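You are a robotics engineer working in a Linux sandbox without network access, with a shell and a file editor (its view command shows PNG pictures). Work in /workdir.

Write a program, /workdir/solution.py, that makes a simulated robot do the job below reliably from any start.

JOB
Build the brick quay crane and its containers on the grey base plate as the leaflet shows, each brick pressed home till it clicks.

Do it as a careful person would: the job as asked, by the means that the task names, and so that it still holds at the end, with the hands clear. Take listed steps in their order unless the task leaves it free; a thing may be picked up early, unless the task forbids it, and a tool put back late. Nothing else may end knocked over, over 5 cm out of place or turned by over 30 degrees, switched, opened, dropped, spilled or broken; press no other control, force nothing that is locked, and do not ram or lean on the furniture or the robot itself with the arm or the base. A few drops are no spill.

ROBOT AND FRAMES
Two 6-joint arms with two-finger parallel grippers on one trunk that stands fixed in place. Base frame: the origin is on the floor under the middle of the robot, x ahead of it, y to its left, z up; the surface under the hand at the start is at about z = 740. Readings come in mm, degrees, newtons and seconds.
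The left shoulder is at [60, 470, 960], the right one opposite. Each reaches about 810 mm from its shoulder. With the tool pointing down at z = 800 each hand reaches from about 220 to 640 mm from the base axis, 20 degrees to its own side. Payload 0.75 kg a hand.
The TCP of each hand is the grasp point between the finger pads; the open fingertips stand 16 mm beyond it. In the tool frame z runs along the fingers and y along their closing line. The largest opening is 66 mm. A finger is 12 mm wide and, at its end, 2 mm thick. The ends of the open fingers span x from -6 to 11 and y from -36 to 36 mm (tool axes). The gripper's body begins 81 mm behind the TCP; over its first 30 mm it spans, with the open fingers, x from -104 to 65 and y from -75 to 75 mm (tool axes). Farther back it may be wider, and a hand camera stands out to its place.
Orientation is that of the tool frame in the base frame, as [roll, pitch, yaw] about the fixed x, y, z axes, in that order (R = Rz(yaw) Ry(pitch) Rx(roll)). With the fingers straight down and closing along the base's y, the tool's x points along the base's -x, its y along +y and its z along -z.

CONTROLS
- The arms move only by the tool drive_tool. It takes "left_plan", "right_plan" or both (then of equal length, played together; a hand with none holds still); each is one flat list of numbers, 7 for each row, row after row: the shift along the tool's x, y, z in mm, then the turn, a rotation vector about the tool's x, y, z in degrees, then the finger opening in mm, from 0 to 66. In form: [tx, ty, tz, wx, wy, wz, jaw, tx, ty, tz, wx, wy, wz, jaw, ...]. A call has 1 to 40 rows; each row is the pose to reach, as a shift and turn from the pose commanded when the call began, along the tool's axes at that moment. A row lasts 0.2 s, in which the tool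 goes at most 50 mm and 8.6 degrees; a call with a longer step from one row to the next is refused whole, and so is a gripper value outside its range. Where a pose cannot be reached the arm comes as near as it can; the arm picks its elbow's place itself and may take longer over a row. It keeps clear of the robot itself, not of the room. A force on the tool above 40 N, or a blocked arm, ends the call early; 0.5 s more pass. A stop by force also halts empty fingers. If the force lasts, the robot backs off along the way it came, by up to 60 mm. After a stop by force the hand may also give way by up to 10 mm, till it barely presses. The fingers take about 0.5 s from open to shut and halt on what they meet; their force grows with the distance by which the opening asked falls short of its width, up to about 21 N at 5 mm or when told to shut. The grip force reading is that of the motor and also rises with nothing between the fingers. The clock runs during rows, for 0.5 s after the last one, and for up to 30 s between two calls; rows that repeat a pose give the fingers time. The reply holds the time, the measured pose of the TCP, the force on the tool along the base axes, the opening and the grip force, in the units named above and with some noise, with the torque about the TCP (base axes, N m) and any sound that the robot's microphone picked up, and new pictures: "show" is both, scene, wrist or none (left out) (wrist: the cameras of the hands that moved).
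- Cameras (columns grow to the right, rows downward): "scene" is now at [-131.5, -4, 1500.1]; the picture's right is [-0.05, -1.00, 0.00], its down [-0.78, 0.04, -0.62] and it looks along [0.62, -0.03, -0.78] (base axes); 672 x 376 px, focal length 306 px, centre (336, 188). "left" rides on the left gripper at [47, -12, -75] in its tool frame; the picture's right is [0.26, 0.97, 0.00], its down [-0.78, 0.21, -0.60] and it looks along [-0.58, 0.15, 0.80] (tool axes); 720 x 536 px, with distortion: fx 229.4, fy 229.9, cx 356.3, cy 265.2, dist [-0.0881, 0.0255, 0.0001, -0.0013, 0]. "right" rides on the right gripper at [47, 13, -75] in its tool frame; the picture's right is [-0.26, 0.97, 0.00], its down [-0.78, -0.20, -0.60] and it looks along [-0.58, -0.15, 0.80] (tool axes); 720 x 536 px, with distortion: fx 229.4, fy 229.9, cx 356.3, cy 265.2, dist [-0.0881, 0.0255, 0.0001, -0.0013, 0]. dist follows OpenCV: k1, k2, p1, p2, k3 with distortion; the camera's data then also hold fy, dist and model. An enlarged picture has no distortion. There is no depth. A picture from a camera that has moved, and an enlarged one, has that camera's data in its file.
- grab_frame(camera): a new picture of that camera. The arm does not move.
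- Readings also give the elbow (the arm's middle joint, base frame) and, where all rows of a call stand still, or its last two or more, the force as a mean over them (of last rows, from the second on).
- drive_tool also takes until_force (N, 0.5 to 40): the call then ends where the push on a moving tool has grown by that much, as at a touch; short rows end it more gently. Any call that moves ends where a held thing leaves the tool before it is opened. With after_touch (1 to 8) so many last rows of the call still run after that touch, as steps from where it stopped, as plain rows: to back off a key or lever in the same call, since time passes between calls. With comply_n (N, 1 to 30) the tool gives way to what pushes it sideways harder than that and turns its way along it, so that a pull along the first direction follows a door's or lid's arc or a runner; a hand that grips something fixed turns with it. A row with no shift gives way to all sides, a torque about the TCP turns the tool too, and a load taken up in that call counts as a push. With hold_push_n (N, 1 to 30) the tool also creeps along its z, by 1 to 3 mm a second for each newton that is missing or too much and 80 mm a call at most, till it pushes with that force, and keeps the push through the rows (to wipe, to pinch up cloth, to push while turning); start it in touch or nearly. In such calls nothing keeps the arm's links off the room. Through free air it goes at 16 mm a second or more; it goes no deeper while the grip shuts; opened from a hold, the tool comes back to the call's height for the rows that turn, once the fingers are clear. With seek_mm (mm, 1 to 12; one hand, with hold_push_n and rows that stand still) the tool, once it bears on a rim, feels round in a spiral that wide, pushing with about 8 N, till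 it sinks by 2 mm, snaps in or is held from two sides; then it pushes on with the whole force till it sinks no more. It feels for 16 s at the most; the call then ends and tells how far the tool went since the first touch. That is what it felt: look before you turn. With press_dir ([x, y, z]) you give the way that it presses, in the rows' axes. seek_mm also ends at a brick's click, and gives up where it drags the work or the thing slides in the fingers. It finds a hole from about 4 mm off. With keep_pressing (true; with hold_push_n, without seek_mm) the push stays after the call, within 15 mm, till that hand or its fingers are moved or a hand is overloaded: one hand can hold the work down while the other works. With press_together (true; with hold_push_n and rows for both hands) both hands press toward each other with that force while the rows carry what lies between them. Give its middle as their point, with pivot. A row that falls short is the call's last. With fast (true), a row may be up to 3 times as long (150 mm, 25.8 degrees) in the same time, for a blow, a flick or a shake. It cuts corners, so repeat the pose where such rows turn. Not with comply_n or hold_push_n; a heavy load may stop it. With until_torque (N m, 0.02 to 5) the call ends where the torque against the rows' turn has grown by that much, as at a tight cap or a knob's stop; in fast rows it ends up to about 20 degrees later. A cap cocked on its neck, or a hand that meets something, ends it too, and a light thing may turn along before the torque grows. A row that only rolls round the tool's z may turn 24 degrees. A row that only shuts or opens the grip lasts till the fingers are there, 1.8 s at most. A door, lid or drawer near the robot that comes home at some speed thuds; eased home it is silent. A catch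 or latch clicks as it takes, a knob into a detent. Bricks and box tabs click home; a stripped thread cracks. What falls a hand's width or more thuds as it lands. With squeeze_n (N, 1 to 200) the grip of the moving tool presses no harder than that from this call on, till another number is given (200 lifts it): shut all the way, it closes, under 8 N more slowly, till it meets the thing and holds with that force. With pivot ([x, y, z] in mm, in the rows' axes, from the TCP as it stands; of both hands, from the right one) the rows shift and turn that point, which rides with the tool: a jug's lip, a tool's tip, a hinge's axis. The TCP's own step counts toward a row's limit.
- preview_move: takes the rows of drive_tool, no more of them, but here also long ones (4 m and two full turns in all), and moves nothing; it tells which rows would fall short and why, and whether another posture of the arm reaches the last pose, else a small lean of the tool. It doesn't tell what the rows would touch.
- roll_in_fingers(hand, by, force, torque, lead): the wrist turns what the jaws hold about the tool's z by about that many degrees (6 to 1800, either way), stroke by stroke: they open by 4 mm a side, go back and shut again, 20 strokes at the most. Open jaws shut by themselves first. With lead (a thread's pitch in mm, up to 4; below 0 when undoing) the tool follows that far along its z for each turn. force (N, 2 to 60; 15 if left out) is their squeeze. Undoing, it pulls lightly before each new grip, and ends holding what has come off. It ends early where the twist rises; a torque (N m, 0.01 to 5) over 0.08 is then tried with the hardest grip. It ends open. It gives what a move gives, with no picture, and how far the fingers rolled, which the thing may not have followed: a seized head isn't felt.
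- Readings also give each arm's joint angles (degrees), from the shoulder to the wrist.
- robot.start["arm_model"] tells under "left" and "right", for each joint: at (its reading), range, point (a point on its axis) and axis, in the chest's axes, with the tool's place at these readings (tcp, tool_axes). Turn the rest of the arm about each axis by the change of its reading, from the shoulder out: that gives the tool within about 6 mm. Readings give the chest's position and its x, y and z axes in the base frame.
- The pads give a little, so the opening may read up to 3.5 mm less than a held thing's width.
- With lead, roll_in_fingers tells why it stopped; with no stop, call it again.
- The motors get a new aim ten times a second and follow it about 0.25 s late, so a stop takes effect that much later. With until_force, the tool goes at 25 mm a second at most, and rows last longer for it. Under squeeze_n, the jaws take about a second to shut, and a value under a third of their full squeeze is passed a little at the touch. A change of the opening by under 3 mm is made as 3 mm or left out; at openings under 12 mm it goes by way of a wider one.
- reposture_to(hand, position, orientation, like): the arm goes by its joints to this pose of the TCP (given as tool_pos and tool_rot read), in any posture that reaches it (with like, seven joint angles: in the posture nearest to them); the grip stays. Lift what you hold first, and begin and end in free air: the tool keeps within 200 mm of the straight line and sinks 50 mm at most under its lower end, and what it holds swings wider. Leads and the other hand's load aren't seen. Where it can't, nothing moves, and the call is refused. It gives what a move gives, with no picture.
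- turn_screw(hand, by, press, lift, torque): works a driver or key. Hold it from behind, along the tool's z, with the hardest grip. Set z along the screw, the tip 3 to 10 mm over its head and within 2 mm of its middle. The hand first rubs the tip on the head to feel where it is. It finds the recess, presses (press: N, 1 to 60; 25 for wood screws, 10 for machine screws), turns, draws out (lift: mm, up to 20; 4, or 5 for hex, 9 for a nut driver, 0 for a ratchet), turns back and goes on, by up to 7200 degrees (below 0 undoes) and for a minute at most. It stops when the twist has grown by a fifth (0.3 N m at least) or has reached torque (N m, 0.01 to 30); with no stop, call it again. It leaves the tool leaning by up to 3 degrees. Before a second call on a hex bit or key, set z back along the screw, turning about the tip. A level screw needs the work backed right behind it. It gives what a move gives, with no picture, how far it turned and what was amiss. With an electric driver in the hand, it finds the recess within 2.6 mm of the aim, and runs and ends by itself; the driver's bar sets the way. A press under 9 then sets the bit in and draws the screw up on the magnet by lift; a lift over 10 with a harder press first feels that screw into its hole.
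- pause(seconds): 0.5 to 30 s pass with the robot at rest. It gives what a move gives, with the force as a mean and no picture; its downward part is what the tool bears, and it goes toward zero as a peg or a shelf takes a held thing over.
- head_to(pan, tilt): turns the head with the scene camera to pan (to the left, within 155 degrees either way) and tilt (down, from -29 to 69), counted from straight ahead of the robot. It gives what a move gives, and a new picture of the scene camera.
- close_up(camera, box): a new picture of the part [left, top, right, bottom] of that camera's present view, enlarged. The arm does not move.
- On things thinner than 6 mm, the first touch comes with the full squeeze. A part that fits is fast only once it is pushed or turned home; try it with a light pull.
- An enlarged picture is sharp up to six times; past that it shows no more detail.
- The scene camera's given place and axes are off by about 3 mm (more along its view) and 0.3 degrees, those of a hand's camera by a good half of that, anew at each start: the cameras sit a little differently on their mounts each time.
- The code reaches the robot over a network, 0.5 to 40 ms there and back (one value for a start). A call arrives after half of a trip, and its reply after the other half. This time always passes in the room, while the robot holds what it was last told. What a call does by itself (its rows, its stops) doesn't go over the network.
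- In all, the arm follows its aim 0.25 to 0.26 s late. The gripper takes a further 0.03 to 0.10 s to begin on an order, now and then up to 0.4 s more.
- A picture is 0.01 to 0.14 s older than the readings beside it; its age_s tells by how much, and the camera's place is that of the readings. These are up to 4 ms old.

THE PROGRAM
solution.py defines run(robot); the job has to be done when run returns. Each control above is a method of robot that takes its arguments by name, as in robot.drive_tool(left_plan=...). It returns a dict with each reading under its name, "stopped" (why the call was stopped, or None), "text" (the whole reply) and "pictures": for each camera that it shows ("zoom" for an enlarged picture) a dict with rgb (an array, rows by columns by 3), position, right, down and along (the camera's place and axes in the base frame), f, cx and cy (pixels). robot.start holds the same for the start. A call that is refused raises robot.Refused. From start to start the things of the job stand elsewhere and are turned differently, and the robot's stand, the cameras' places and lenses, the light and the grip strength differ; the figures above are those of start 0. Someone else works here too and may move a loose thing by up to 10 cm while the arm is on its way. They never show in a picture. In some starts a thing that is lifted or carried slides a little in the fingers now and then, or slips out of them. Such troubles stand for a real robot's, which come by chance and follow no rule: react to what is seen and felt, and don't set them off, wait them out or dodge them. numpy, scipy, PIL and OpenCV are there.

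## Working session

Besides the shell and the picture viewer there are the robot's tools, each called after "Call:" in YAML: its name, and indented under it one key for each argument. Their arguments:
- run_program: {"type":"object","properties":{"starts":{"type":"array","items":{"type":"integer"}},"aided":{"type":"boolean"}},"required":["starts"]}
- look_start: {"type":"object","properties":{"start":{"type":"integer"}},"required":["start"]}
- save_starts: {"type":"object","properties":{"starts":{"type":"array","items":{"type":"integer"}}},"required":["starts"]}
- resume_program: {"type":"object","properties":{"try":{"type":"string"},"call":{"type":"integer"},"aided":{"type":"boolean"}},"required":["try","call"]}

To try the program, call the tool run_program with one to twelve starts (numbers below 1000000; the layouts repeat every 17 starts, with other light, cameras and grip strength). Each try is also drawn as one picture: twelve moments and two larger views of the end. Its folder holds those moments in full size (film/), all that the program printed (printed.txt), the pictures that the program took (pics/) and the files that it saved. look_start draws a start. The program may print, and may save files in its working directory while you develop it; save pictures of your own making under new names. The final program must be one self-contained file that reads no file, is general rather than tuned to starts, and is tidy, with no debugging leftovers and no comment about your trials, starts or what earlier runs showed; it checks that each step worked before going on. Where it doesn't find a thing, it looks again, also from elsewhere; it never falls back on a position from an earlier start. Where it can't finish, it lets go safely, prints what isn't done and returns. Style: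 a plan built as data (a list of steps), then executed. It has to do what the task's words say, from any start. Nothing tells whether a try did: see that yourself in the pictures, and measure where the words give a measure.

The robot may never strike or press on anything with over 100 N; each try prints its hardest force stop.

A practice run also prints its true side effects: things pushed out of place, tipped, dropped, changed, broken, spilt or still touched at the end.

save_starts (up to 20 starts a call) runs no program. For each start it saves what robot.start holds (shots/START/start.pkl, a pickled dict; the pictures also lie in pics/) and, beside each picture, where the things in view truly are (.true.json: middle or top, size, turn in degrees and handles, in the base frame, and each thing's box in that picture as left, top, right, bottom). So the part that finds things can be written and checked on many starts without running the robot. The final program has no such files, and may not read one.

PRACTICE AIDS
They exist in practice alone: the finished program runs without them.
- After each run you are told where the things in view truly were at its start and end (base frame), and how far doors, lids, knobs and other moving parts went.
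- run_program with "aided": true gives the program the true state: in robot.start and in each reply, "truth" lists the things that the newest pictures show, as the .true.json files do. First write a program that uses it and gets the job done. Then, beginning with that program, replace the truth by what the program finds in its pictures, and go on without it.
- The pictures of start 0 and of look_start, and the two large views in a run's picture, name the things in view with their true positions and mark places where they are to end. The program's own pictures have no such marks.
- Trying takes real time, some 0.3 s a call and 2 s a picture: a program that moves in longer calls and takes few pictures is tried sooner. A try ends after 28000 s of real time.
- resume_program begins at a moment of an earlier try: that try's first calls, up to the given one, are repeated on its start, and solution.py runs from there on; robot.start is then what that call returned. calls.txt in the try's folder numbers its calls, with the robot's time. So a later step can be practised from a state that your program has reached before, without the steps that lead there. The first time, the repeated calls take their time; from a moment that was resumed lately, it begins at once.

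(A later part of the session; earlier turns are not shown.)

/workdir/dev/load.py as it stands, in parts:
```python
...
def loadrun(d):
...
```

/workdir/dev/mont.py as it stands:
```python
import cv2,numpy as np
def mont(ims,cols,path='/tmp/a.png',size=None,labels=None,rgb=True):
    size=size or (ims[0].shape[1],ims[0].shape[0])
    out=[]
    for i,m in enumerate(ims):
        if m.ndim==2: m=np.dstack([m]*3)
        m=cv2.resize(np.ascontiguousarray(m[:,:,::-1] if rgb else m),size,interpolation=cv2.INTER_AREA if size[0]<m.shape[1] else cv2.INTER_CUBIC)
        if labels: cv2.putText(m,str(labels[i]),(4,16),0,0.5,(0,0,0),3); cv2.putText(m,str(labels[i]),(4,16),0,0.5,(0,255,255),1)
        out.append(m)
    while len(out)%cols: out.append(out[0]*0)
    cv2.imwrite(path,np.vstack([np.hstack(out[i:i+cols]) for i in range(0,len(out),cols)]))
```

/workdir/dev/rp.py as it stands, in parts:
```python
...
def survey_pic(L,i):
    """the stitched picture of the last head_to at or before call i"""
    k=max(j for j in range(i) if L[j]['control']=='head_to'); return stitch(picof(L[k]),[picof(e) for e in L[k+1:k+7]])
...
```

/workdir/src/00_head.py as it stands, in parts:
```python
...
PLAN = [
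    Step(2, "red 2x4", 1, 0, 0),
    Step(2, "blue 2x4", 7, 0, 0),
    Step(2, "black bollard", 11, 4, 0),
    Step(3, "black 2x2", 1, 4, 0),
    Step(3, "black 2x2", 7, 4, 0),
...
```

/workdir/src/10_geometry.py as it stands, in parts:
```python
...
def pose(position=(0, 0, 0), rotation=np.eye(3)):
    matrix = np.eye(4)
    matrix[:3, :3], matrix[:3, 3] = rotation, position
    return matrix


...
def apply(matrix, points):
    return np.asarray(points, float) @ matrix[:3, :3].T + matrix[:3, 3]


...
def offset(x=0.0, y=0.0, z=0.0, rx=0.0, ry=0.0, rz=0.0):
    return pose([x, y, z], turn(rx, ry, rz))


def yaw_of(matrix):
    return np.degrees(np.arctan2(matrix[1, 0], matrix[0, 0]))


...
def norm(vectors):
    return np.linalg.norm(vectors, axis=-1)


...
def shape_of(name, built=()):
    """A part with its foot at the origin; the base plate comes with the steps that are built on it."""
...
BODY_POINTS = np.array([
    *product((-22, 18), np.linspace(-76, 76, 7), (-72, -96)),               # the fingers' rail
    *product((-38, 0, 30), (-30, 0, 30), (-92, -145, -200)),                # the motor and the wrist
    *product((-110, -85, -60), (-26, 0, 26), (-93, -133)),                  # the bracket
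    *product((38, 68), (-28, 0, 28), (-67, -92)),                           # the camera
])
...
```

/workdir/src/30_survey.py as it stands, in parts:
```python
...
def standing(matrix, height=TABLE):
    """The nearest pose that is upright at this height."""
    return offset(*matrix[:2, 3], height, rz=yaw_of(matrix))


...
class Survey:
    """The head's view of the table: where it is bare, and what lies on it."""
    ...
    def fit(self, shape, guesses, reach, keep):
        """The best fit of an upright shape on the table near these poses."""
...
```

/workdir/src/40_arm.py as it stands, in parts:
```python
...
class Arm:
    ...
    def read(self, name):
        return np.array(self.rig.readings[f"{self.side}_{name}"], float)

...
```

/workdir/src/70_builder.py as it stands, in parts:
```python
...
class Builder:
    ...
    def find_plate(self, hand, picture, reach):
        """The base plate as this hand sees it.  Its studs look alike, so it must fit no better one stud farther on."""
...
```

```bash
cd /workdir && cat dev/t17.py && cat dev/rp.py && grep -h ">>" runs/0{18,19,20,21}*/trace.txt | sed 's/^ *[0-9]* *//' | sed 's/[0-9.]\+/N/g' | cut -c1-200 | sort | uniq -c | sort -rn | head -20
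```

```text
# re-measures loads of narrow parts along the logged sequence
exec(open('/workdir/dev/rp.py').read())
np.set_printoptions(precision=1)
ims=[];lab=[]
for d in sys.argv[1:]:
    L=loadrun(d); load=None; plate=None; n=0
    for e in L:
        N=e['notes']
        if 'state' in N: step=PLAN[N['state']['built']]
        if 'locate' in N and N['locate']['shape'][0]=='base plate' and 'found' in N: plate=(N['found'],N['after'])
        if 'locate' in N and N['locate']['shape'][0]!='base plate': load=None; plate=None; n=0
        if 'load' in N and KINDS[N['load']['load'][0]].width==1 and n<9:
            h=hand_at(d,e,N['load']); p=picof(e); h.look_at_load=lambda:p; n+=1
            if load: h.load=load
            f=h.measure_load(); load=h.load
            o='%s %d %s %.2f %d load %s'%(d[4:],e['i'],load.name[-4:],f.score,f.count,offset_of(DOWN@load.pose@offset(rz=-yaw_of(DOWN@load.pose)))[:5])
            if plate:
                r=inverse(plate[0]@pose(seat_of(step)))@h.camera(p,plate[1])@inverse(h.mount); 
                o+=' rel %s old %s'%((r@load.pose)[:3,3],(r@N['found'])[:3,3])
            print(o); ims.append(draw(p,[(shape_of(load.name),inverse(h.mount)@load.pose,[h.fingers()]),(*h.fingers(),())],1,dot=2)); lab.append(d+' %d'%e['i'])
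mont(ims[:24],6,size=(280,210),labels=lab[:24])
exec(open('/workdir/dev/load.py').read())
class FakeRobot:
    def __init__(s,n):
        s.start=pickle.load(open('/workdir/shots/%d/start.pkl'%(n if os.path.exists('/workdir/shots/%d'%n) else n%17),'rb'))
def startof(d): return int(d.split('start')[1])
def hand_at(d,e,st):
    """a Hand in the state that a note recorded"""
    rig=Rig(FakeRobot(startof(d))); h=Hand(rig,st['side']); rig.readings={**rig.readings,**e,st['side']+'_finger_gap':st['gap']}
    h.errors,h.doubt,h.mount,h.trail=st['errors'].copy(),st['doubt'].copy(),st['mount'],st['trail']; h.load=Part(*st['load']) if st['load'] else None
    if 'given' in st: h.given_mount,h.shoulder,h.lengths=st['given']
    h.given_mount,h.mount=(offset(*offset_of(m)) for m in (h.given_mount,h.mount))
    return h
def survey_pic(L,i):
    """the stitched picture of the last head_to at or before call i"""
    k=max(j for j in range(i) if L[j]['control']=='head_to'); return stitch(picof(L[k]),[picof(e) for e in L[k+1:k+7]])
def heads(L): return [e['i'] for e in L if e['control']=='head_to']
def crop_at(p,xyz,w=500):
    c=p.project(apply(inverse(p.pose),xyz)); return cv2.getRectSubPix(p.rgb,(w,w*3//4),tuple(map(float,c.round())))
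    245 >> ['heard: click']
      5 >> ['stopped in row N (right hand): the force on the tool passed its limit at N N (the readings are from after the stop); the commanded pose is now the measured one']
      4 >> ["left hand out of reach, approached as far as the arm can: row N (row N: the arm would meet the robot's body; short by N mm and N degrees)"]
      3 >> ['stopped in row N (left hand): the force on the tool passed its limit at N N (the readings are from after the stop); the commanded pose is now the measured one']
      3 >> ["right hand out of reach, approached as far as the arm can: row N (row N: the arm would meet the robot's body; short by N mm and N degrees)"]
      2 >> ['heard: pop']
      1 >> ['heard: click, pop']
      1 >> ['heard: click, click']
      1 >> ['heard: click', 'stopped in row N (right hand): the force on the tool passed its limit at N N (the readings are from after the stop); the commanded pose is now the measured one']grep: runs/019*/trace.txt: No such file or directory
```

```bash
cd /workdir && cat dev/ev.py dev/t12.py dev/tr.sh dev/pr.py; python3 - <<'E'
import pickle,glob
from collections import Counter
c=Counter()
for f in glob.glob('runs/021*/log.pkl'):
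    L=pickle.load(open(f,'rb'))
    for e in L: c[repr(e.get('heard'))]+=1
print(c)
E
```

```text
# truth events: what moved at which call
import pickle,sys,glob,numpy as np
for d in sys.argv[1:]:
  for d in sorted(glob.glob('/workdir/runs/'+d)):
    L=pickle.load(open(d+'/log.pkl','rb')); last=None; out=[]; step=None
    for i,e in enumerate(L):
        if 'state' in e['notes']: step=e['notes']['state']['built']
        for t in e.get('truth') or []:
            if t['name']=='grey base plate':
                v=np.array(t['centre']+[t['yaw']])
                if last is not None and (np.abs(v-last)>2.5).any(): out.append('%d(s%s):%s'%(i+1,step,(v-last).astype(int)))
                last=v
    print(d.split('/')[-1],' '.join(out))
exec(open('/workdir/dev/rp.py').read())
def desc(k):
    g=k.grasp; roll=np.degrees(np.arcsin(g[2,1])); tw=np.degrees(np.arctan(-g[0,1]/g[1,1])); lean=np.degrees(np.arctan2(g[2,0],-g[2,2]))
    return k.hand.side[0].upper()+('%d'%round(lean) if abs(lean)>1 else '')+('r%d'%round(abs(roll)) if abs(roll)>1 else '')+('t%d'%round(abs(tw)) if abs(tw)>1 else '')+('a' if abs(apply(g,TIP)[0])>22 else '')
def one(n):
    h,t,parts=pickle.load(open('/workdir/dev/ground%d.pkl'%n,'rb')); parts=[Part(a,standing(b)) for a,b in parts]; P=parts.pop().pose
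    if P[1,0]>0: P=P@offset(rz=180)
    B=Builder(FakeRobot(n)); B.bare_ground=Ground(h,t); B.plate=P; B.loose=parts; out=[]; t0=time.time()
    def do(part,c,step):
        out.append(('[%s]'%part.name if part.name!=PLAN[len(B.built)].kind else '')+desc(c)+('(%s %.0f)'%(part.name,c.cost) if c.cost>(2.6 if c.seat is not None else 6.5) else '')+(' ' if c.seat is not None else '>'))
        B.loose=[q for q in B.loose if q is not part]
        if c.seat is not None: B.built+=(step,)
        else: B.loose.append(Part(part.name,best_place(c.hand,part.name,c.grasp,c.opening,c.places,B.ground())[1]))
    B.make_carry=do
    def dp(step):
        sh=plate_shift(B.hands,PLAN[PLAN.index(step):],B.plate,B.bare_ground,B.loose)
        if sh.any(): hd,T=best_poke(B.hands,B.plate@pose(PLATE*UP),B.ground(),sh); out.append('{drag %s %s %.0f}'%(sh,hd.side,tilt_of(T@DOWN))); B.plate=pose(sh)@B.plate
    B.draw_plate_in=dp
    for h in B.hands: h.calibrated=True
    for step in PLAN:
        try: B.build(step)
        except Trouble as e: out.append('<%s>'%e); B.built+=(step,)
    return '%2d %.0fs '%(n,time.time()-t0)+''.join(out)
if __name__=='__main__':
    from multiprocessing import Pool
    with Pool(2) as P:
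        for r in P.imap(one,[int(a) for a in sys.argv[1:]] or range(17)): print(r)
#!/bin/bash
# tr.sh RUN from to [grep -v pattern]
awk -v a=$2 -v b=$3 '$1>=a && $1<=b' /workdir/runs/$1/trace.txt | grep -Ev "${4:-^$}" | sed -E 's/ +/ /g; s/\[ /[/; s/ \]/]/; s/-0\.( |\])/0\1/g; s/\.( |\])/\1/g' | cut -c1-170
# press statistics from traces
import sys,glob,re,collections,numpy as np
R=collections.defaultdict(list); T=collections.defaultdict(list)
for a in sys.argv[1:]:
  for d in sorted(glob.glob('/workdir/runs/'+a)):
    cur=None; n=d.split('start')[1]; taps=None
    for l in open(d+'/trace.txt'):
        if '== STEP' in l: kind=' '.join(l.split()[4:-1])
        elif ' fit_on' in l and '!!' not in l: taps=0
        elif 'descend miss' in l and taps is not None: taps+=1
        elif ' fitted' in l: T[kind].append(taps); taps=None
        elif ' rel ' in l: miss=float(l.split()[-1])
        elif 'push_home' in l: miss=-1
        elif 'click' in l: clicked=True
        if re.match(r' *\d+ +press ',l):
            f=float(l.split()[2])
            if f==0: R[kind].append((miss,cur,clicked,n)); cur=None
            else: cur=f
        elif 'click' not in l and '>>' not in l: clicked=False
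for k,v in R.items():
    print('%-13s'%k,'taps %.1f max %d'%(np.mean(T[k]),max(T[k])),'click at',dict(sorted(collections.Counter(int(x[1]) for x in v if x[2] and x[0]>=0).items())),'fail',['%.2f'%x[0] for x in v if not x[2] and x[0]>=0],'push',[(x[1],x[2]) for x in v if x[0]<0])
A=[x for v in R.values() for x in v if x[0]>=0]
print([(lo,sum(x[2] for x in A if lo<=x[0]<lo+.1999),sum(1 for x in A if lo<=x[0]<lo+.1999)) for lo in (0,.2,.4,.6,.8,1)])
Counter({'None': 5147, "'click'": 126, "'pop'": 2, "'click, pop'": 1})
```

```bash
cd /workdir && python3 dev/ev.py '018*' '021*'; grep -n "robot's body" runs/021*/trace.txt | cut -c1-260; dev/tr.sh 021_start26 236 252; python3 - <<'E'
import pickle,glob,numpy as np
# third-party moves of any thing between consecutive truths
for d in sorted(glob.glob('/workdir/runs/0[12][8019]*')):
    try: L=pickle.load(open(d+'/log.pkl','rb'))
    except: continue
    last={}
    for i,e in enumerate(L):
        if not isinstance(e,dict): continue
        for t in e.get('truth') or []:
            pass
    print(d, [e for e in L if isinstance(e,dict) and e.get('truth')][0]['truth'][0] if any(isinstance(e,dict) and e.get('truth') for e in L) else None); break
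E
```

```text
018_start0 134(s3):[-5 -1  0 -3] 137(s3):[-4 -2  0  0] 218(s5):[1 0 3 0] 221(s5):[-1  0 -3  0] 305(s9):[-4  0  0 -2] 386(s11):[-4 -2  0  0] 617(s17):[-3 -1  0 -1]
018_start12 44(s0):[-3 -3  0 -1] 151(s3):[-5 -2  0 -1] 175(s3):[-5 -2  0 -2] 381(s10):[6 1 0 3] 569(s17):[ 0  5  0 -2] 575(s17):[ 0  3  0 -1] 578(s17):[-1  3  0 -1] 581(s17):[ 0  3  0 -1] 587(s17):[-1  5  0 -2] 603(s18):[3 6 0 0] 617(s18):[ 3  0  0 -1] 619(s18):[ 3  0  0 -1]
018_start14 65(s1):[3 0 0 1]
018_start16 328(s11):[-3 -2  0  0]
018_start3 382(s11):[-3  0  0 -1] 390(s11):[-5 -3  0 -1] 394(s11):[ 1 -5  3  1] 397(s11):[-2  1 -3  0] 398(s11):[-3 -2  0  0] 399(s11):[-4 -3  0  0] 402(s11):[-3 -4 30  0] 403(s11):[ -48 -282  277  -86]
018_start5 76(s1):[5 0 0 0] 160(s4):[0 6 0 0] 161(s5):[-2 -4  0 -1] 186(s5):[-2  3  0 -1] 198(s5):[-1  3  0 -2] 324(s10):[-5  0  0  0] 343(s11):[ 0  3  0 -3] 350(s11):[ 0  3  0 -1] 356(s11):[-1  5  0 -2]
018_start6 
018_start8 43(s0):[-3 -2  0 -1] 328(s9):[ 3  0  0 -1] 430(s11):[-4  1  0 -2] 585(s16):[-3  1  0 -1] 675(s18):[4 1 0 0]
021_start18 117(s1):[3 3 0 0] 124(s1):[2 3 0 0] 133(s1):[2 4 0 1] 228(s2):[3 2 0 1] 231(s2):[2 3 0 1] 232(s2):[3 3 0 1] 295(s4):[-5 -1  0  0]
021_start21 355(s11):[3 2 0 2] 356(s11):[-22 -14   0   4]
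021_start22 61(s1):[2 3 0 0] 71(s1):[2 3 0 1] 72(s1):[2 3 0 0] 397(s11):[0 0 6 0] 400(s11):[-2  0 -5  0]
021_start24 352(s10):[3 3 0 1] 362(s10):[2 3 0 0] 743(s18):[ 1 -5  0  2]
021_start26 82(s1):[3 1 0 1] 83(s1):[3 2 0 0] 167(s2):[3 1 0 1] 171(s2):[5 1 0 1] 172(s2):[3 1 0 0] 173(s2):[4 1 0 1] 176(s2):[3 1 0 1] 213(s2):[3 1 0 1] 216(s2):[4 0 0 1] 217(s2):[4 1 0 1] 218(s2):[4 1 0 1] 221(s2):[5 0 0 1] 224(s2):[4 1 0 1] 227(s2):[4 1 0 1] 230(s2):[3 1 0 0] 231(s2):[5 1 0 1] 232(s2):[3 0 0 1] 234(s2):[-1 -2 19  0] 235(s2):[-48 -74 -19  -1] 285(s2):[3 0 0 1] 286(s2):[4 0 0 0] 325(s2):[3 0 0 1] 359(s2):[ 3 -1  0  1] 360(s2):[5 0 0 1]
021_start27 308(s8):[-5  1  0 -2] 383(s10):[2 0 4 0] 384(s10):[ 0  0 -4  0] 553(s14):[0 0 3 0] 554(s14):[ 0 -1 -3  0]
021_start28 
021_start31 
runs/021_start26/trace.txt:272: 246       >> ["right hand out of reach, approached as far as the arm can: row 8 (row 8: the arm would meet the robot's body; short by 4.0 mm and 1.0 degrees)"]
runs/021_start26/trace.txt:274: 248       >> ["right hand out of reach, approached as far as the arm can: row 8 (row 8: the arm would meet the robot's body; short by 4.0 mm and 1.0 degrees)"]
runs/021_start26/trace.txt:276: 250       >> ["right hand out of reach, approached as far as the arm can: row 8 (row 8: the arm would meet the robot's body; short by 4.0 mm and 1.0 degrees)"]
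 242 survey plate [440.4 -321.6 -70.4] loose 16 built 2
 242 put_down right
 245 load 0.65 67 [3.4 -0.2 -2.2 0.1 -15.1 0] gap 14.40 over -5.0
 246 >> ["right hand out of reach, approached as far as the arm can: row 8 (row 8: the arm would meet the robot's body; short by 4.0 mm and 1.0 degrees)"]
 246 descend miss [-2.2 -3.4 6.5] Fz 3.30
 248 >> ["right hand out of reach, approached as far as the arm can: row 8 (row 8: the arm would meet the robot's body; short by 4.0 mm and 1.0 degrees)"]
 248 descend miss [-3.1 -3.7 6.3] Fz 2.00
 250 >> ["right hand out of reach, approached as far as the arm can: row 8 (row 8: the arm would meet the robot's body; short by 4.0 mm and 1.0 degrees)"]
 250 descend miss [-3 -3.3 6.1] Fz 3.70
 250 !!!! put_down something lies where the black bollard was to be put down
/workdir/runs/010_start0 {'name': 'grey base plate', 'centre': [414.0, -85.0, 745.0], 'size': [192.0, 96.0, 11.0], 'yaw': 83.0, 'tilt': 0, 'foot_top_z': [740.0, 751.0]}
```

```bash
cd /workdir && cat > dev/t18.py <<'E'
# poses at which the robot's body was met, and the nearest that were fine
exec(open('/workdir/dev/rp.py').read())
import glob
np.set_printoptions(precision=0)
for d in sorted(glob.glob('/workdir/runs/018*')+glob.glob('/workdir/runs/02*')):
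    L=pickle.load(open(d+'/log.pkl','rb')); best=None
    for i,e in enumerate(L):
        if 'right_tool_pos' not in e: continue
        for s in ('left','right'):
            if s+'_plan' not in e['args']: continue
            T=pose(e[s+'_tool_pos'],Rotation.from_euler('xyz',e[s+'_tool_rot'],degrees=True).as_matrix()); P=apply(T,BODY_POINTS); k=P[:,0].argmin()
            if any("robot's body" in x for x in e['extra']): print(d[-11:],i,'HIT',s,T[:3,3],'axis',(T[:3,2]*100),'x',T[:3,0]*100,'pt',BODY_POINTS[k],P[k], 'q',e[s+'_joint angles'])
            elif P[k,2]<900 and (best is None or P[k,0]<best[0][0]): best=(P[k],BODY_POINTS[k],i)
    print(d[-11:],'ok',best)
E
python3 dev/t18.py; python3 dev/t12.py
```

```text
/018_start0 492 HIT left [283. -63. 794.] axis [ 44.  -4. -90.] x [89. -8. 44.] pt [-110.   26. -133.] [124. -75. 865.] q [75.5, 51.1, 0.0, 64.3, -29.2, 58.7, -95.5]
/018_start0 ok (array([125., -85., 894.]), array([-110.,   26., -133.]), 490)
018_start12 ok (array([170., -52., 895.]), array([-110.,   26., -133.]), 616)
018_start14 84 HIT left [321. -37. 820.] axis [ 60.  -2. -80.] x [80. -3. 60.] pt [-110.   26. -133.] [152. -56. 860.] q [74.5, 46.5, 0.0, 72.2, -43.4, 57.1, -84.7]
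018_start14 101 HIT left [339. 186. 811.] axis [ 60.  -5. -80.] x [80. -7. 60.] pt [-110.   26. -133.] [169. 175. 851.] q [59.8, 19.3, 0.0, 128.2, -74.2, 30.6, -59.8]
018_start14 118 HIT left [339. 188. 808.] axis [ 61.  -8. -79.] x [79. -8. 61.] pt [-110.   26. -133.] [169. 182. 847.] q [59.4, 19.3, 0.0, 129.7, -79.9, 29.5, -55.2]
018_start14 ok (array([151., -56., 864.]), array([-110.,   26., -133.]), 82)
018_start16 ok (array([ 185., -163.,  856.]), array([-110.,  -26.,  -93.]), 214)
/018_start3 ok (array([204.,  60., 900.]), array([ 18., -76., -96.]), 192)
/018_start5 ok (array([173., -54., 888.]), array([-110.,   26., -133.]), 407)
/018_start6 ok (array([176.,  21., 856.]), array([-110.,  -26.,  -93.]), 622)
/018_start8 ok (array([173.,  20., 882.]), array([-110.,  -26., -133.]), 623)
/020_start0 ok None
021_start18 ok (array([ 153., -230.,  872.]), array([-110.,  -26., -133.]), 50)
021_start21 ok (array([148.,  29., 876.]), array([-110.,  -26., -133.]), 96)
021_start22 ok (array([173., -57., 888.]), array([-110.,   26., -133.]), 442)
021_start24 ok (array([157., -21., 893.]), array([-110.,   26., -133.]), 652)
021_start26 245 HIT right [271. -49. 766.] axis [ 25.  -5. -97.] x [ 93. -26.  26.] pt [-110.   26. -133.] [129. -38. 866.] q [69.5, 38.9, 0.0, 92.2, -19.8, 48.5, -81.7]
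021_start26 247 HIT right [270. -50. 766.] axis [ 25.  -5. -97.] x [ 93. -26.  26.] pt [-110.   26. -133.] [128. -39. 866.] q [69.7, 38.8, 0.0, 92.4, -20.0, 48.5, -81.5]
021_start26 249 HIT right [271. -49. 766.] axis [ 25.  -5. -97.] x [ 93. -26.  26.] pt [-110.   26. -133.] [128. -38. 866.] q [69.6, 38.8, 0.0, 92.3, -20.0, 48.4, -81.6]
021_start26 ok (array([156., -15., 853.]), array([-110.,   26.,  -93.]), 153)
021_start27 ok (array([210.,  -3., 874.]), array([-110.,  -26., -133.]), 667)
021_start28 ok (array([205., -60., 862.]), array([-110.,  -26.,  -93.]), 160)
021_start31 ok (array([ 472., -507.,  896.]), array([ 68., -28., -67.]), 22)
 0 12s R12r7>R R R R-6 L36>R L12 R12 R-6 R R-6 L>R L>R6 R-6 L>R R L-24>R L>R-6 L-12>R R 
 1 12s R-6 R L6>R L12 L>R L6 R R-6 R [yellow beam]L-24a>R-6 L36r7(yellow 2x2 7)>R6 R R-6 L>R R L>R L-24r7>R-6 L>R L>R 
 2 6s R-12 R R6 R-12 R L6 L18r7>R R-12 R [white roof]L24>R-6 R L>R6 R-6 L>R R R L18 L>R L12>R 
 3 9s R R R R R12 L>R R R R R L-12>R L>R R L6>R R L24>R L30>R L>R R-36>R 
 4 7s R R L24>R6 R-12 R-6 L>R L>R R-12 R-6 R-12 L36r7>R-6 {drag [-21.65 -12.5    0.  ] right 7}L>R R L6>R R L>R L24>R R L>R 
 5 11s R R R18 L12 L-36r7>R L6 L>R R-6 R R-6 R-12 L18 [blue slope]L24r7>R-6 L18 R L>R R-6 L18 R12 
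 6 5s R R R12 R-6 R12 L-12 R6 R R R L6>R L>R R L>R R L>R R L24>R L>R 
 7 8s R R L>R R R-12 L6>R R R R L>R L36r7t42(yellow 2x2 19)>R L>R R L>R R R-12 L-48r14(blue slope 10)>R L>R L>R 
 8 8s R R R R-6 L>R L>R L36>R R-6 R R-6 L-18r7>R L24a>R [black drum]R12r7>R-6 R18 R L>R R R R12 
 9 7s R R L>R R L>R R R R R R R R6 R R R R R-6 R18(black drum 3) L-54r7(orange lamp 12)>R 
10 9s L-42r7t42(red 2x4 11)>L R L-42r7>R L6 R-12 L L>R L6 R12 R>L6 R-18 L18 R18>L6 L18 R42>R6 L>R6 L12 L18 L>R6 
11 6s R R R R R L-12r7>R R R R R R R R R-54r7(red 2x2 13)>R R R R R R 
12 16s R R L>R L12 R L12 R18r7>R R-6 R R-6 L-12>R L18 R-6 L18 R12 R R-18 L>R R 
13 5s R24>R R R R R12 L6 L12>R R R R L-18>R L12a>R R L>R R R6 L12 R12 L>R 
14 6s R R L30>R R R12 R L>R R R R L>R L12>R R L36r7>R R12 R-18 R R R 
15 12s R R R R R L>R R-48r7(white 2x3 7)>R R R R R18(yellow 2x2 3) R12 R L>R R R R6 L>R R 
16 7s R R R R R L18 L>R R R R R-12 L>R R R12 R R-12 Lr7>R R R-36>R 
```

```bash
cd /workdir && cat dev/load.py | head -60; cat > dev/t19.py <<'E'
# find_plate on all logged surveys
exec(open('/workdir/dev/rp.py').read())
import glob
np.set_printoptions(precision=1)
def one(d):
    d=d.split('/')[-1]; L=loadrun(d); out=[]; built=0; truth=None; seen=set()
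    for i,e in enumerate(L):
        N=e['notes']
        if 'state' in N: built=N['state']['built']
        if e['control']=='head_to':
            if all('state' not in x['notes'] for x in L[i:]) and 'not done' not in open('/workdir/runs/%s/printed.txt'%d).read(): built=19
            tr=[t for x in L[:i+7] for t in x.get('truth') or [] if t['name']=='grey base plate']
            if built==0 or not tr or (built,e['args']['pan']) in seen: continue
            seen.add((built,e['args']['pan'])); t=tr[-1]
            last=[x['notes']['found'] for x in L[:i] if 'locate' in x['notes'] and x['notes']['locate']['shape'][0]=='base plate' and 'found' in x['notes']][-1]
            S=Survey(survey_pic(L,i+1)); t0=time.time(); shape=shape_of('base plate',tuple(PLAN[:built]))
            P=S.find_plate(tuple(PLAN[:built]),*([standing(last)@offset(*MOVE)] if S.find_plate.__code__.co_argcount>2 else [])); t1=time.time()-t0
            f=S.fit(shape,[standing(last)@offset(rz=a) for a in (-2,0,2)],30,3)
            out.append('%s %d built %d pan %d truth %s %s found %s %.0fs | near last: %.2f %d %s'%(d,i,built,e['args']['pan'],t['centre'][:2],t['yaw'],None if P is None else np.r_[P[:2,3],yaw_of(P)],t1,f.score,f.count,np.r_[f.pose[:2,3],yaw_of(f.pose)]))
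    return '\n'.join(out)
MOVE=[float(a) for a in sys.argv[1].split(',')]
if __name__=='__main__':
    from multiprocessing import Pool
    with Pool(2) as P:
        for r in P.imap(one,[d for a in sys.argv[2:] for d in sorted(glob.glob('/workdir/runs/'+a))]):
            if r: print(r)
E
python3 dev/t19.py 0 '021*'
```

```text
import glob,sys,pickle,time,json,os
sys.path.insert(0,'/workdir/dev')
from mont import mont
for _f in sorted(glob.glob('/workdir/src/*.py')): exec(compile(open(_f).read(),_f,'exec'))
np.set_printoptions(precision=2,suppress=True,linewidth=200)
MR=pose([46.62,11.65,-76.15],turn(-25.64,-33.38,100.82))
def draw(pic,items,scale=2,screens=(),crop=None,gain=1,dot=0):
    im=cv2.resize(np.clip(pic.rgb*float(gain),0,255).astype(np.uint8),None,fx=scale,fy=scale,interpolation=cv2.INTER_CUBIC); allp=[]
    for it in items:
        sh,T=it[:2]; e=visible_edges(pic,sh,T,it[2] if len(it)>2 else screens)
        px=(pic.project(apply(T,e[:,:3]))+.5)*scale-.5; allp.append(px)
        for p in px: cv2.circle(im,(int(round(p[0])),int(round(p[1]))),1 if scale>=2 else dot,(255,0,255),-1)
    if crop:
        a=np.vstack(allp); c=(a.min(0)+a.max(0))/2 if len(a) else np.array([100,100]); h=int(max(np.ptp(a,axis=0))*crop) if len(a) else 100
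        im=cv2.getRectSubPix(im,(h,h),(float(int(c[0])),float(int(c[1]))))
    return im
def six(T): return np.r_[T[:3,3],rotvec(T)]
def loadrun(d):
    d=glob.glob('/workdir/runs/'+d)[0]
    L=pickle.load(open(d+'/log.pkl','rb'))
    files=sorted(glob.glob(d+'/pics/*.png'),key=lambda f:int(os.path.basename(f).split('_')[0]))
    files=[f for f in files if not os.path.basename(f).startswith('000_')]
    k=0
    for i,e in enumerate(L):
        e['i']=i+1
        for c,p in e['pictures'].items():
            if k<len(files): e['file']=files[k]
            e['cam']=p; k+=1
    if k!=len(files): print('picture count differs',k,len(files))
    return L
def picof(e): return Picture(dict(e['cam'],rgb=cv2.imread(e['file'])[:,:,::-1]))
NAMES={'grey base plate':'base plate','red two-by-four brick':'red 2x4','blue two-by-four brick':'blue 2x4','green two-by-four brick':'green 2x4','white two-by-three brick':'white 2x3','black two-by-two brick':'black 2x2','yellow two-by-two brick':'yellow 2x2','blue two-by-two brick':'blue 2x2','red two-by-two brick':'red 2x2','clear blue two-by-two brick':'clear 2x2','yellow two-by-ten building plate':'yellow beam','black round brick':'black bollard','blue two-by-two sloped brick':'blue slope'}
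def truepose(t): return pose([*t['centre'][:2],t['foot_top_z'][0]],turn(z=t['yaw']))
NAMES.update({'white two-by-two building plate':'white roof','orange round brick':'orange lamp'})
def mosaic(d):
    L=loadrun(d); w=[e for e in L if 'wide' in e['notes']][0]
    return stitch(picof(w),[picof(e) for e in L if 'scan' in e['notes']][:6]),w['notes'].get('things') or w.get('truth')
Still running in the background as job /tmp/bash_jobs.1000/6ffcd77dc9fd (pid 7100).
```

```bash
tail -n +36 /tmp/bash_jobs.1000/6ffcd77dc9fd/stdout | cut -c1-200; cat /tmp/bash_jobs.1000/6ffcd77dc9fd/stderr | tail; uptime; ps aux --sort=-%cpu | head -5
```

```text
    L=loadrun(d); w=[e for e in L if 'wide' in e['notes']][0]
    return stitch(picof(w),[picof(e) for e in L if 'scan' in e['notes']][:6]),w['notes'].get('things') or w.get('truth')
021_start18 137 built 1 pan -6 truth [425.0, -44.0] 93.0 found [417.7 -52.  -87.3] 25s | near last: 0.76 2590 [417.7 -52.  -87.3]
021_start18 236 built 2 pan -6 truth [441.0, -28.0] 97.0 found [433.2 -35.5 -82.9] 32s | near last: 0.73 2787 [433.2 -35.5 -82.9]
021_start18 552 built 11 pan -6 truth [429.0, -34.0] 97.0 found [421.  -41.3 -83.5] 98s | near last: 0.63 3676 [421.  -41.3 -83.5]
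021_start18 810 built 19 pan -6 truth [427.0, -29.0] 96.0 found [419.5 -36.2 -84.3] 152s | near last: 0.67 4739 [419.5 -36.2 -84.3]
021_start21 359 built 11 pan -6 truth [493.0, -137.0] -51.0 found None 62s | near last: 0.30 3481 [ 487.2 -144.9  -54.5]
021_start21 366 built 11 pan -18 truth [493.0, -137.0] -51.0 found None 76s | near last: 0.29 3481 [ 492.  -141.9  -54.4]
021_start21 373 built 11 pan 8 truth [493.0, -137.0] -51.0 found None 43s | near last: 0.29 3480 [ 487.6 -143.9  -54.2]
021_start22 75 built 1 pan -6 truth [414.0, -57.0] 92.0 found [414.8 -55.  -88.1] 29s | near last: 0.76 2590 [414.8 -55.  -88.1]
021_start22 628 built 19 pan -6 truth [420.0, -58.0] 92.0 found [420.2 -56.3 -88.2] 207s | near last: 0.69 4552 [420.2 -56.3 -88.2]
021_start24 305 built 10 pan -6 truth [381.0, -112.0] -173.0 found [ 377.1 -108.2 -173.3] 41s | near last: 0.78 3495 [ 377.1 -108.2 -173.3]
021_start24 748 built 19 pan -6 truth [406.0, -91.0] -172.0 found [ 401.9  -87.5 -171.9] 103s | near last: 0.76 4410 [ 401.9  -87.5 -171.9]
021_start26 86 built 1 pan -6 truth [417.0, -264.0] 95.0 found [ 422.6 -258.8  -84.8] 16s | near last: 0.77 2676 [ 422.6 -258.8  -84.8]
021_start26 179 built 2 pan -6 truth [440.0, -258.0] 101.0 found [ 445.5 -253.1  -79.3] 26s | near last: 0.77 2768 [ 445.5 -253.1  -79.3]
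021_start26 794 built 18 pan -6 truth [466.0, -328.0] 119.0 found None 88s | near last: 0.69 4274 [ 471.5 -323.1  -61.4]
021_start26 801 built 18 pan -18 truth [466.0, -328.0] 119.0 found None 73s | near last: 0.69 4311 [ 472.5 -323.7  -61.4]
021_start26 808 built 18 pan 8 truth [466.0, -328.0] 119.0 found None 59s | near last: 0.71 4228 [ 470.  -322.6  -61.4]
021_start27 697 built 19 pan -6 truth [455.0, -11.0] 97.0 found [455.9 -12.  -83.3] 142s | near last: 0.70 4488 [456.  -12.  -83.3]
021_start28 169 built 5 pan -6 truth [408.0, -270.0] 91.0 found [ 411.2 -274.4  -89. ] 28s | near last: 0.65 3056 [ 411.3 -274.4  -89. ]
021_start28 643 built 19 pan -6 truth [461.0, -256.0] 94.0 found None 56s | near last: 0.63 4639 [ 464.  -260.3  -85.8]
021_start28 650 built 19 pan -18 truth [461.0, -256.0] 94.0 found None 49s | near last: 0.64 4643 [ 463.4 -260.3  -85.8]
021_start28 657 built 19 pan 8 truth [461.0, -256.0] 94.0 found None 17s | near last: 0.62 4639 [ 464.1 -259.8  -85.8]
 06:45:53 up  7:22,  0 users,  load average: 2.41, 3.21, 2.59
USER       PID %CPU %MEM    VSZ   RSS TTY      STAT START   TIME COMMAND
root       718  0.6  0.0      0     0 ?        I    00:33   2:18 [kdamond.0]
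root         1  0.5  0.3  66776 14276 ?        S<Ll Jan02   2:15 /process_api --firecracker-init --addr 0.0.0.0:2024 --max-ws-buffer-size 32768 --block-local-connections --log-vsock-port 5002 --control-vsock-port 5001 --listen-vsock-port 2024 --tcp-readiness-only --auth-required
root        43  0.0  0.0      0     0 ?        SN   Jan02   0:09 [khugepaged]
```

```bash
cd /workdir && cat > dev/third.py <<'E'
# third-party moves: things that jump on the table between two truths that lie few calls apart
import pickle,glob,sys,numpy as np
for a in sys.argv[1:]:
  for d in sorted(glob.glob('/workdir/runs/'+a)):
    try: L=pickle.load(open(d+'/log.pkl','rb'))
    except: continue
    last={}; grips=[i for i,e in enumerate(L) if any(k.endswith('_plan') and v[-1]==0 for k,v in e.get('args',{}).items())]
    for i,e in enumerate(L):
        T=e.get('truth') or []; names=[t['name'] for t in T]
        for t in T:
            if 'centre' not in t or t['name'] in('yellow two-by-two brick','black two-by-two brick') or names.count(t['name'])>1: continue
            v=np.array(t['centre']+[t.get('yaw',0)])
            if t['name'] in last:
                j,w=last[t['name']]
                if np.linalg.norm((v-w)[:2])>10 and abs(v[2]-w[2])<3 and (not any(j<=g<=i for g in grips) or 'base' in t['name']): print(d[-11:],j+1,i+1,t['name'],v-w)
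            last[t['name']]=(i,v)
E
python3 dev/third.py '01[1-9]*' '02*'; grep -h "not where it was" runs/0{18,21}*/printed.txt | sort | uniq -c
```

```text
/011_start9 24 25 white two-by-three brick [-67.  -9.   0.   0.]
013_start14 39 40 grey base plate [ 11. -55.   0.   0.]
018_start12 380 381 black round brick [10.  3.  0.  3.]
/018_start6 114 115 white two-by-three brick [  6. -55.   0.   0.]
021_start18 23 24 red two-by-four brick [27. 67.  0.  1.]
021_start21 355 356 grey base plate [-22. -14.   0.   4.]
021_start28 165 166 green two-by-four brick [ 42. -15.   0.   3.]
      1 panel 10, orange lamp: the orange lamp is not where it was
      6 panel 2, black bollard: the base plate is not where it was
      2 panel 2, blue 2x4: the base plate is not where it was
      8 panel 2, red 2x4: the red 2x4 is not where it was
      1 panel 3, black 2x2: the black 2x2 is not where it was
      1 panel 4, green 2x4: the green 2x4 is not where it was
      1 panel 4, white 2x3: the white 2x3 is not where it was
      1 panel 5, yellow 2x2: the yellow 2x2 is not where it was
      1 panel 6, yellow 2x2: the yellow 2x2 is not where it was
      2 panel 7, yellow beam: the base plate is not where it was
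```

```bash
cd /workdir && python3 dev/pr.py '021*' | cut -c1-330; python3 dev/t17.py 021_start18 021_start22 021_start24 021_start27 021_start28 | cut -c1-150
```

```text
red 2x4       taps 3.7 max 7 click at {20: 3, 26: 4} fail [] push []
blue 2x4      taps 1.6 max 4 click at {20: 2, 26: 5} fail [] push []
black bollard taps 1.7 max 4 click at {11: 7} fail [] push []
black 2x2     taps 2.1 max 7 click at {12: 12, 20: 1} fail ['0.26'] push [(14.0, True)]
green 2x4     taps 1.9 max 3 click at {20: 5, 26: 2} fail [] push []
white 2x3     taps 1.1 max 2 click at {12: 1, 20: 6} fail [] push []
yellow 2x2    taps 1.8 max 9 click at {12: 19, 20: 9} fail [] push []
yellow beam   taps 1.8 max 3 click at {} fail ['0.50', '0.21', '0.28', '0.28', '0.25', '0.14', '0.50', '0.18'] push [(22.0, False), (14.0, True), (28.0, False), (28.0, False), (22.0, True), (28.0, False), (22.0, True), (28.0, False), (28.0, True), (22.0, False), (22.0, False), (28.0, False), (28.0, False), (28.0, False), (28.0, 
blue 2x2      taps 1.3 max 2 click at {12: 5} fail ['0.16'] push [(14.0, True)]
red 2x2       taps 3.2 max 8 click at {12: 2, 20: 4} fail [] push []
clear 2x2     taps 2.2 max 6 click at {12: 3, 20: 3} fail [] push []
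white roof    taps 2.3 max 5 click at {12: 3, 20: 3} fail [] push []
blue slope    taps 1.7 max 3 click at {12: 5, 20: 1} fail [] push []
black drum    taps 1.0 max 1 click at {12: 3, 20: 2} fail ['0.12'] push [(14.0, True)]
orange lamp   taps 10.4 max 38 click at {11: 4, 17: 1} fail ['0.45', '0.41', '0.52', '0.72', '0.31', '0.38'] push []
[(0, 47, 51), (0.2, 50, 57), (0.4, 18, 23), (0.6, 0, 1), (0.8, 0, 0), (1, 0, 0)]
start18 196 lard 0.51 73 load [ -0.8   0.  -22.2  -0.2  -6.5]
start18 199 lard 0.59 71 load [ -0.5   0.1 -23.1  -0.   -6.5]
start18 216 lard 0.48 70 load [ -2.2  -0.3 -22.4   0.    0.4]
start18 220 lard 0.51 70 load [ -2.2  -0.3 -22.4   0.    0.6] rel [ 4.2  0.2 41. ] old [ 3.4  0.3 43.5]
start18 223 lard 0.50 70 load [ -2.3  -0.4 -22.4   0.    0.7] rel [-0.3  0.2  2.8] old [-1.1  0.2  5.4]
start18 227 lard 0.49 70 load [ -2.3  -0.4 -22.4   0.    0.7] rel [ 3.3 -3.2  2.7] old [ 2.6 -3.2  5.2]
start18 230 lard 0.48 70 load [ -2.3  -0.4 -22.4  -0.    0.7] rel [ 1.9 -2.5  2.7] old [ 1.2 -2.4  5.2]
start18 246 lard 0.52 70 load [ -2.2  -0.4 -22.4  -0.1   0.7] rel [-120.6 -167.7   53.3] old [-120.  -167.1   55.8]
start18 258 lard 0.50 71 load [ -1.8  -0.3 -21.3   0.   -0.8]
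start18 262 lard 0.51 71 load [ -1.8  -0.3 -21.3  -0.1  -0.8] rel [ 2.5  1.7 46.2] old [ 2.5  1.6 46.2]
start18 265 lard 0.54 71 load [ -1.8  -0.2 -21.3  -0.   -0.8] rel [0.4 0.5 2.3] old [0.4 0.4 2.3]
start18 796 lamp 0.59 81 load [  1.5   0.2 -21.8   0.3 -17.5]
start18 799 lamp 0.60 82 load [  1.5   0.3 -21.8   0.4 -17.6] rel [-0.8  0.4 44.2] old [-0.8  0.4 44.2]
start18 802 lamp 0.52 82 load [  1.5   0.2 -21.8   0.3 -17.6] rel [-0.1 -0.1  2.9] old [-0.1 -0.1  2.9]
start22 124 lard 0.66 65 load [ -4.7   0.4 -22.8   0.1  12.8]
start22 126 lard 0.62 65 load [ -4.8   0.4 -22.8   0.3  13. ]
start22 139 lard 0.59 68 load [ -1.3  -0.3 -23.   -0.1   1.1]
start22 143 lard 0.63 68 load [ -1.4  -0.3 -23.   -0.1   1.1] rel [ 0.2  1.1 41.1] old [-0.   1.1 41.8]
start22 146 lard 0.57 68 load [ -1.4  -0.3 -23.   -0.1   1.1] rel [0.3 1.5 2.7] old [-0.3  1.6  3.4]
start22 150 lard 0.57 68 load [ -1.4  -0.2 -23.   -0.    1.1] rel [ 0.6 -0.6  2.6] old [ 0.4 -0.6  3.4]
start22 153 lard 0.58 68 load [ -1.4  -0.2 -23.   -0.1   1.2] rel [0.5 0.1 1.6] old [0.4 0.2 2.3]
start22 606 lamp 0.63 83 load [ -0.2  -0.1 -21.4  -0.6 -12.3]
start22 611 lamp 0.66 83 load [ -0.2  -0.2 -21.4  -0.8 -12.5] rel [-1.8 -0.5 39.3] old [-1.8 -0.5 39.3]
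start22 614 lamp 0.63 83 load [ -0.1  -0.2 -21.4  -0.8 -12.5] rel [0.2 1.3 4.4] old [0.2 1.3 4.4]
start22 618 lamp 0.64 84 load [ -0.1  -0.2 -21.4  -0.8 -12.5] rel [-0.5 -0.7  4.3] old [-0.5 -0.6  4.3]
start22 621 lamp 0.66 83 load [ -0.1  -0.2 -21.4  -0.7 -12.6] rel [0.1 0.  2.3] old [0.1 0.  2.3]
start24 81 lard 0.58 70 load [ -1.6   0.4 -23.9  -0.    1.2]
start24 85 lard 0.55 70 load [ -1.7   0.4 -25.5   0.1   1.2]
start24 98 lard 0.56 69 load [ -4.4  -0.1 -22.4  -0.1   6.5]
start24 101 lard 0.60 69 load [ -4.4  -0.1 -22.4   0.1   7. ] rel [-2.  -2.1 37.9] old [-2.  -2.1 37.9]
start24 104 lard 0.56 69 load [ -4.5  -0.1 -22.4   0.2   7.2] rel [ 0.8 -1.1  3.8] old [ 0.8 -1.2  3.8]
start24 107 lard 0.55 69 load [ -4.4  -0.1 -22.4   0.1   7.1] rel [ 0.2 -0.4  2.7] old [ 0.2 -0.4  2.7]
start24 689 lamp 0.52 89 load [ -2.4   0.3 -19.9   0.    1.1]
start24 692 lamp 0.52 87 load [ -2.4   0.3 -19.9   0.1   1.2]
start24 707 lamp 0.59 90 load [ -3.3  -0.1 -19.7  -0.4  -0.7]
start24 710 lamp 0.62 89 load [ -3.3  -0.1 -19.7  -0.5  -0.7] rel [-1.8  1.3 30.6] old [-1.5  1.3 29.7]
start24 713 lamp 0.61 89 load [ -3.3  -0.1 -19.7  -0.6  -0.8] rel [-0.5  0.5  4.1] old [-0.1  0.4  3.2]
start24 718 lamp 0.55 86 load [ -2.6  -0.2 -21.   -0.8  -0.2] rel [0.  0.6 2.4] old [2.4 1.3 2.4]
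start24 721 lamp 0.58 86 load [ -2.6  -0.2 -21.   -1.   -0.3] rel [-2.4 -1.2  3.1] old [-0.  -0.4  2.9]
start24 726 lamp 0.71 95 load [ -2.8  -0.1 -18.9  -0.7  -7.4] rel [-2.6 -1.   4.3] old [-2.8 -0.9  5.1]
start24 729 lamp 0.70 96 load [ -2.8  -0.1 -18.9  -0.6  -7.4] rel [ 1.  -0.7  4.2] old [ 0.7 -0.6  5.1]
start24 732 lamp 0.69 96 load [ -2.8  -0.1 -18.9  -0.6  -7.4] rel [0.9 0.6 4.1] old [0.7 0.7 5. ]
start24 737 lamp 0.67 93 load [ -2.9  -0.1 -18.9  -1.1  -5.7] rel [0.9 0.6 3.8] old [0.7 0.7 4.7]
start27 125 lard 0.55 79 load [-12.    0.3 -19.6  -0.1  43.3]
start27 128 lard 0.56 80 load [-11.9   0.2 -19.6  -0.1  43.3]
start27 140 lard 0.66 70 load [ -1.4  -0.2 -23.2  -0.3   1.1]
start27 143 lard 0.62 70 load [ -1.4  -0.2 -23.2  -0.4   1.1] rel [-1.   0.1 38.1] old [-1.7  0.1 40.5]
start27 146 lard 0.54 70 load [ -1.5  -0.2 -23.2  -0.5   1.2] rel [0.6 0.  1.6] old [-0.2  0.1  3.9]
start27 656 lamp 0.57 75 load [ -4.2   0.2 -23.    0.3   0.1]
start27 658 lamp 0.57 75 load [ -4.2   0.2 -23.    0.4   0.1]
start27 674 lamp 0.57 83 load [ -3.    0.1 -21.2  -0.4  -6.4]
start27 679 lamp 0.59 83 load [ -3.    0.1 -21.2  -0.5  -6.4] rel [ 0.8 -1.3 43.2] old [ 0.8 -1.3 43.2]
start27 682 lamp 0.57 83 load [ -3.    0.1 -21.2  -0.5  -6.5] rel [0.  2.2 5.2] old [0.  2.2 5.2]
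start27 685 lamp 0.54 83 load [ -3.    0.1 -21.2  -0.5  -6.5] rel [0.8 0.8 5.2] old [0.8 0.8 5.2]
start27 689 lamp 0.57 82 load [ -2.9   0.1 -21.2  -0.4  -6.7] rel [0.2 0.  1.6] old [0.2 0.  1.7]
start28 89 lard 0.64 69 load [ -1.3  -0.2 -24.3  -0.1   1.4]
start28 92 lard 0.61 69 load [ -1.3  -0.2 -24.3  -0.1   1.4] rel [ 0.4  2.7 38.3] old [-0.5  2.7 40.8]
start28 95 lard 0.60 69 load [ -1.3  -0.2 -24.3  -0.1   1.5] rel [ 0.8 -0.   0.9] old [-0.   0.1  3.3]
start28 530 lamp 0.59 70 load [ -1.3  -0.1 -22.5  -0.2   1.2]
start28 534 lamp 0.56 70 load [ -1.3  -0.1 -22.5  -0.1   1.1] rel [-1.3  2.1 41. ] old [-1.6  2.1 41.9]
start28 537 lamp 0.56 77 load [ -2.7   0.3 -22.5  -0.    1. ] rel [-1.8  0.   4.6] old [-1.4  0.   5.5]
start28 542 lamp 0.50 74 load [ -2.    0.  -22.5  -0.3   0.3] rel [ 0.7 -1.8  4.5] old [ 0.4 -1.8  5.4]
start28 546 lamp 0.49 72 load [ -1.6  -0.1 -22.5  -0.3  -0.1] rel [ 1.5 -1.   3.7] old [ 1.2 -1.   4.6]
start28 549 lamp 0.57 72 load [ -1.4  -0.  -22.1  -0.2  -1.7] rel [ 0.4 -0.7  3.7] old [ 0.2 -0.7  4.1]
start28 554 lamp 0.56 70 load [ -0.7  -0.1 -22.8  -0.   -1.5] rel [ 0.8 -0.8  2.6] old [-0.2 -0.6  5.4]
start28 557 lamp 0.60 69 load [ -0.6  -0.2 -22.8  -0.   -2. ] rel [ 1.3 -2.5  2.4] old [ 0.4 -2.4  5.3]
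start28 560 lamp 0.56 69 load [ -0.6  -0.2 -22.8  -0.1  -2.1] rel [ 0.4 -0.5  2.6] old [-0.4 -0.4  5.5]
```

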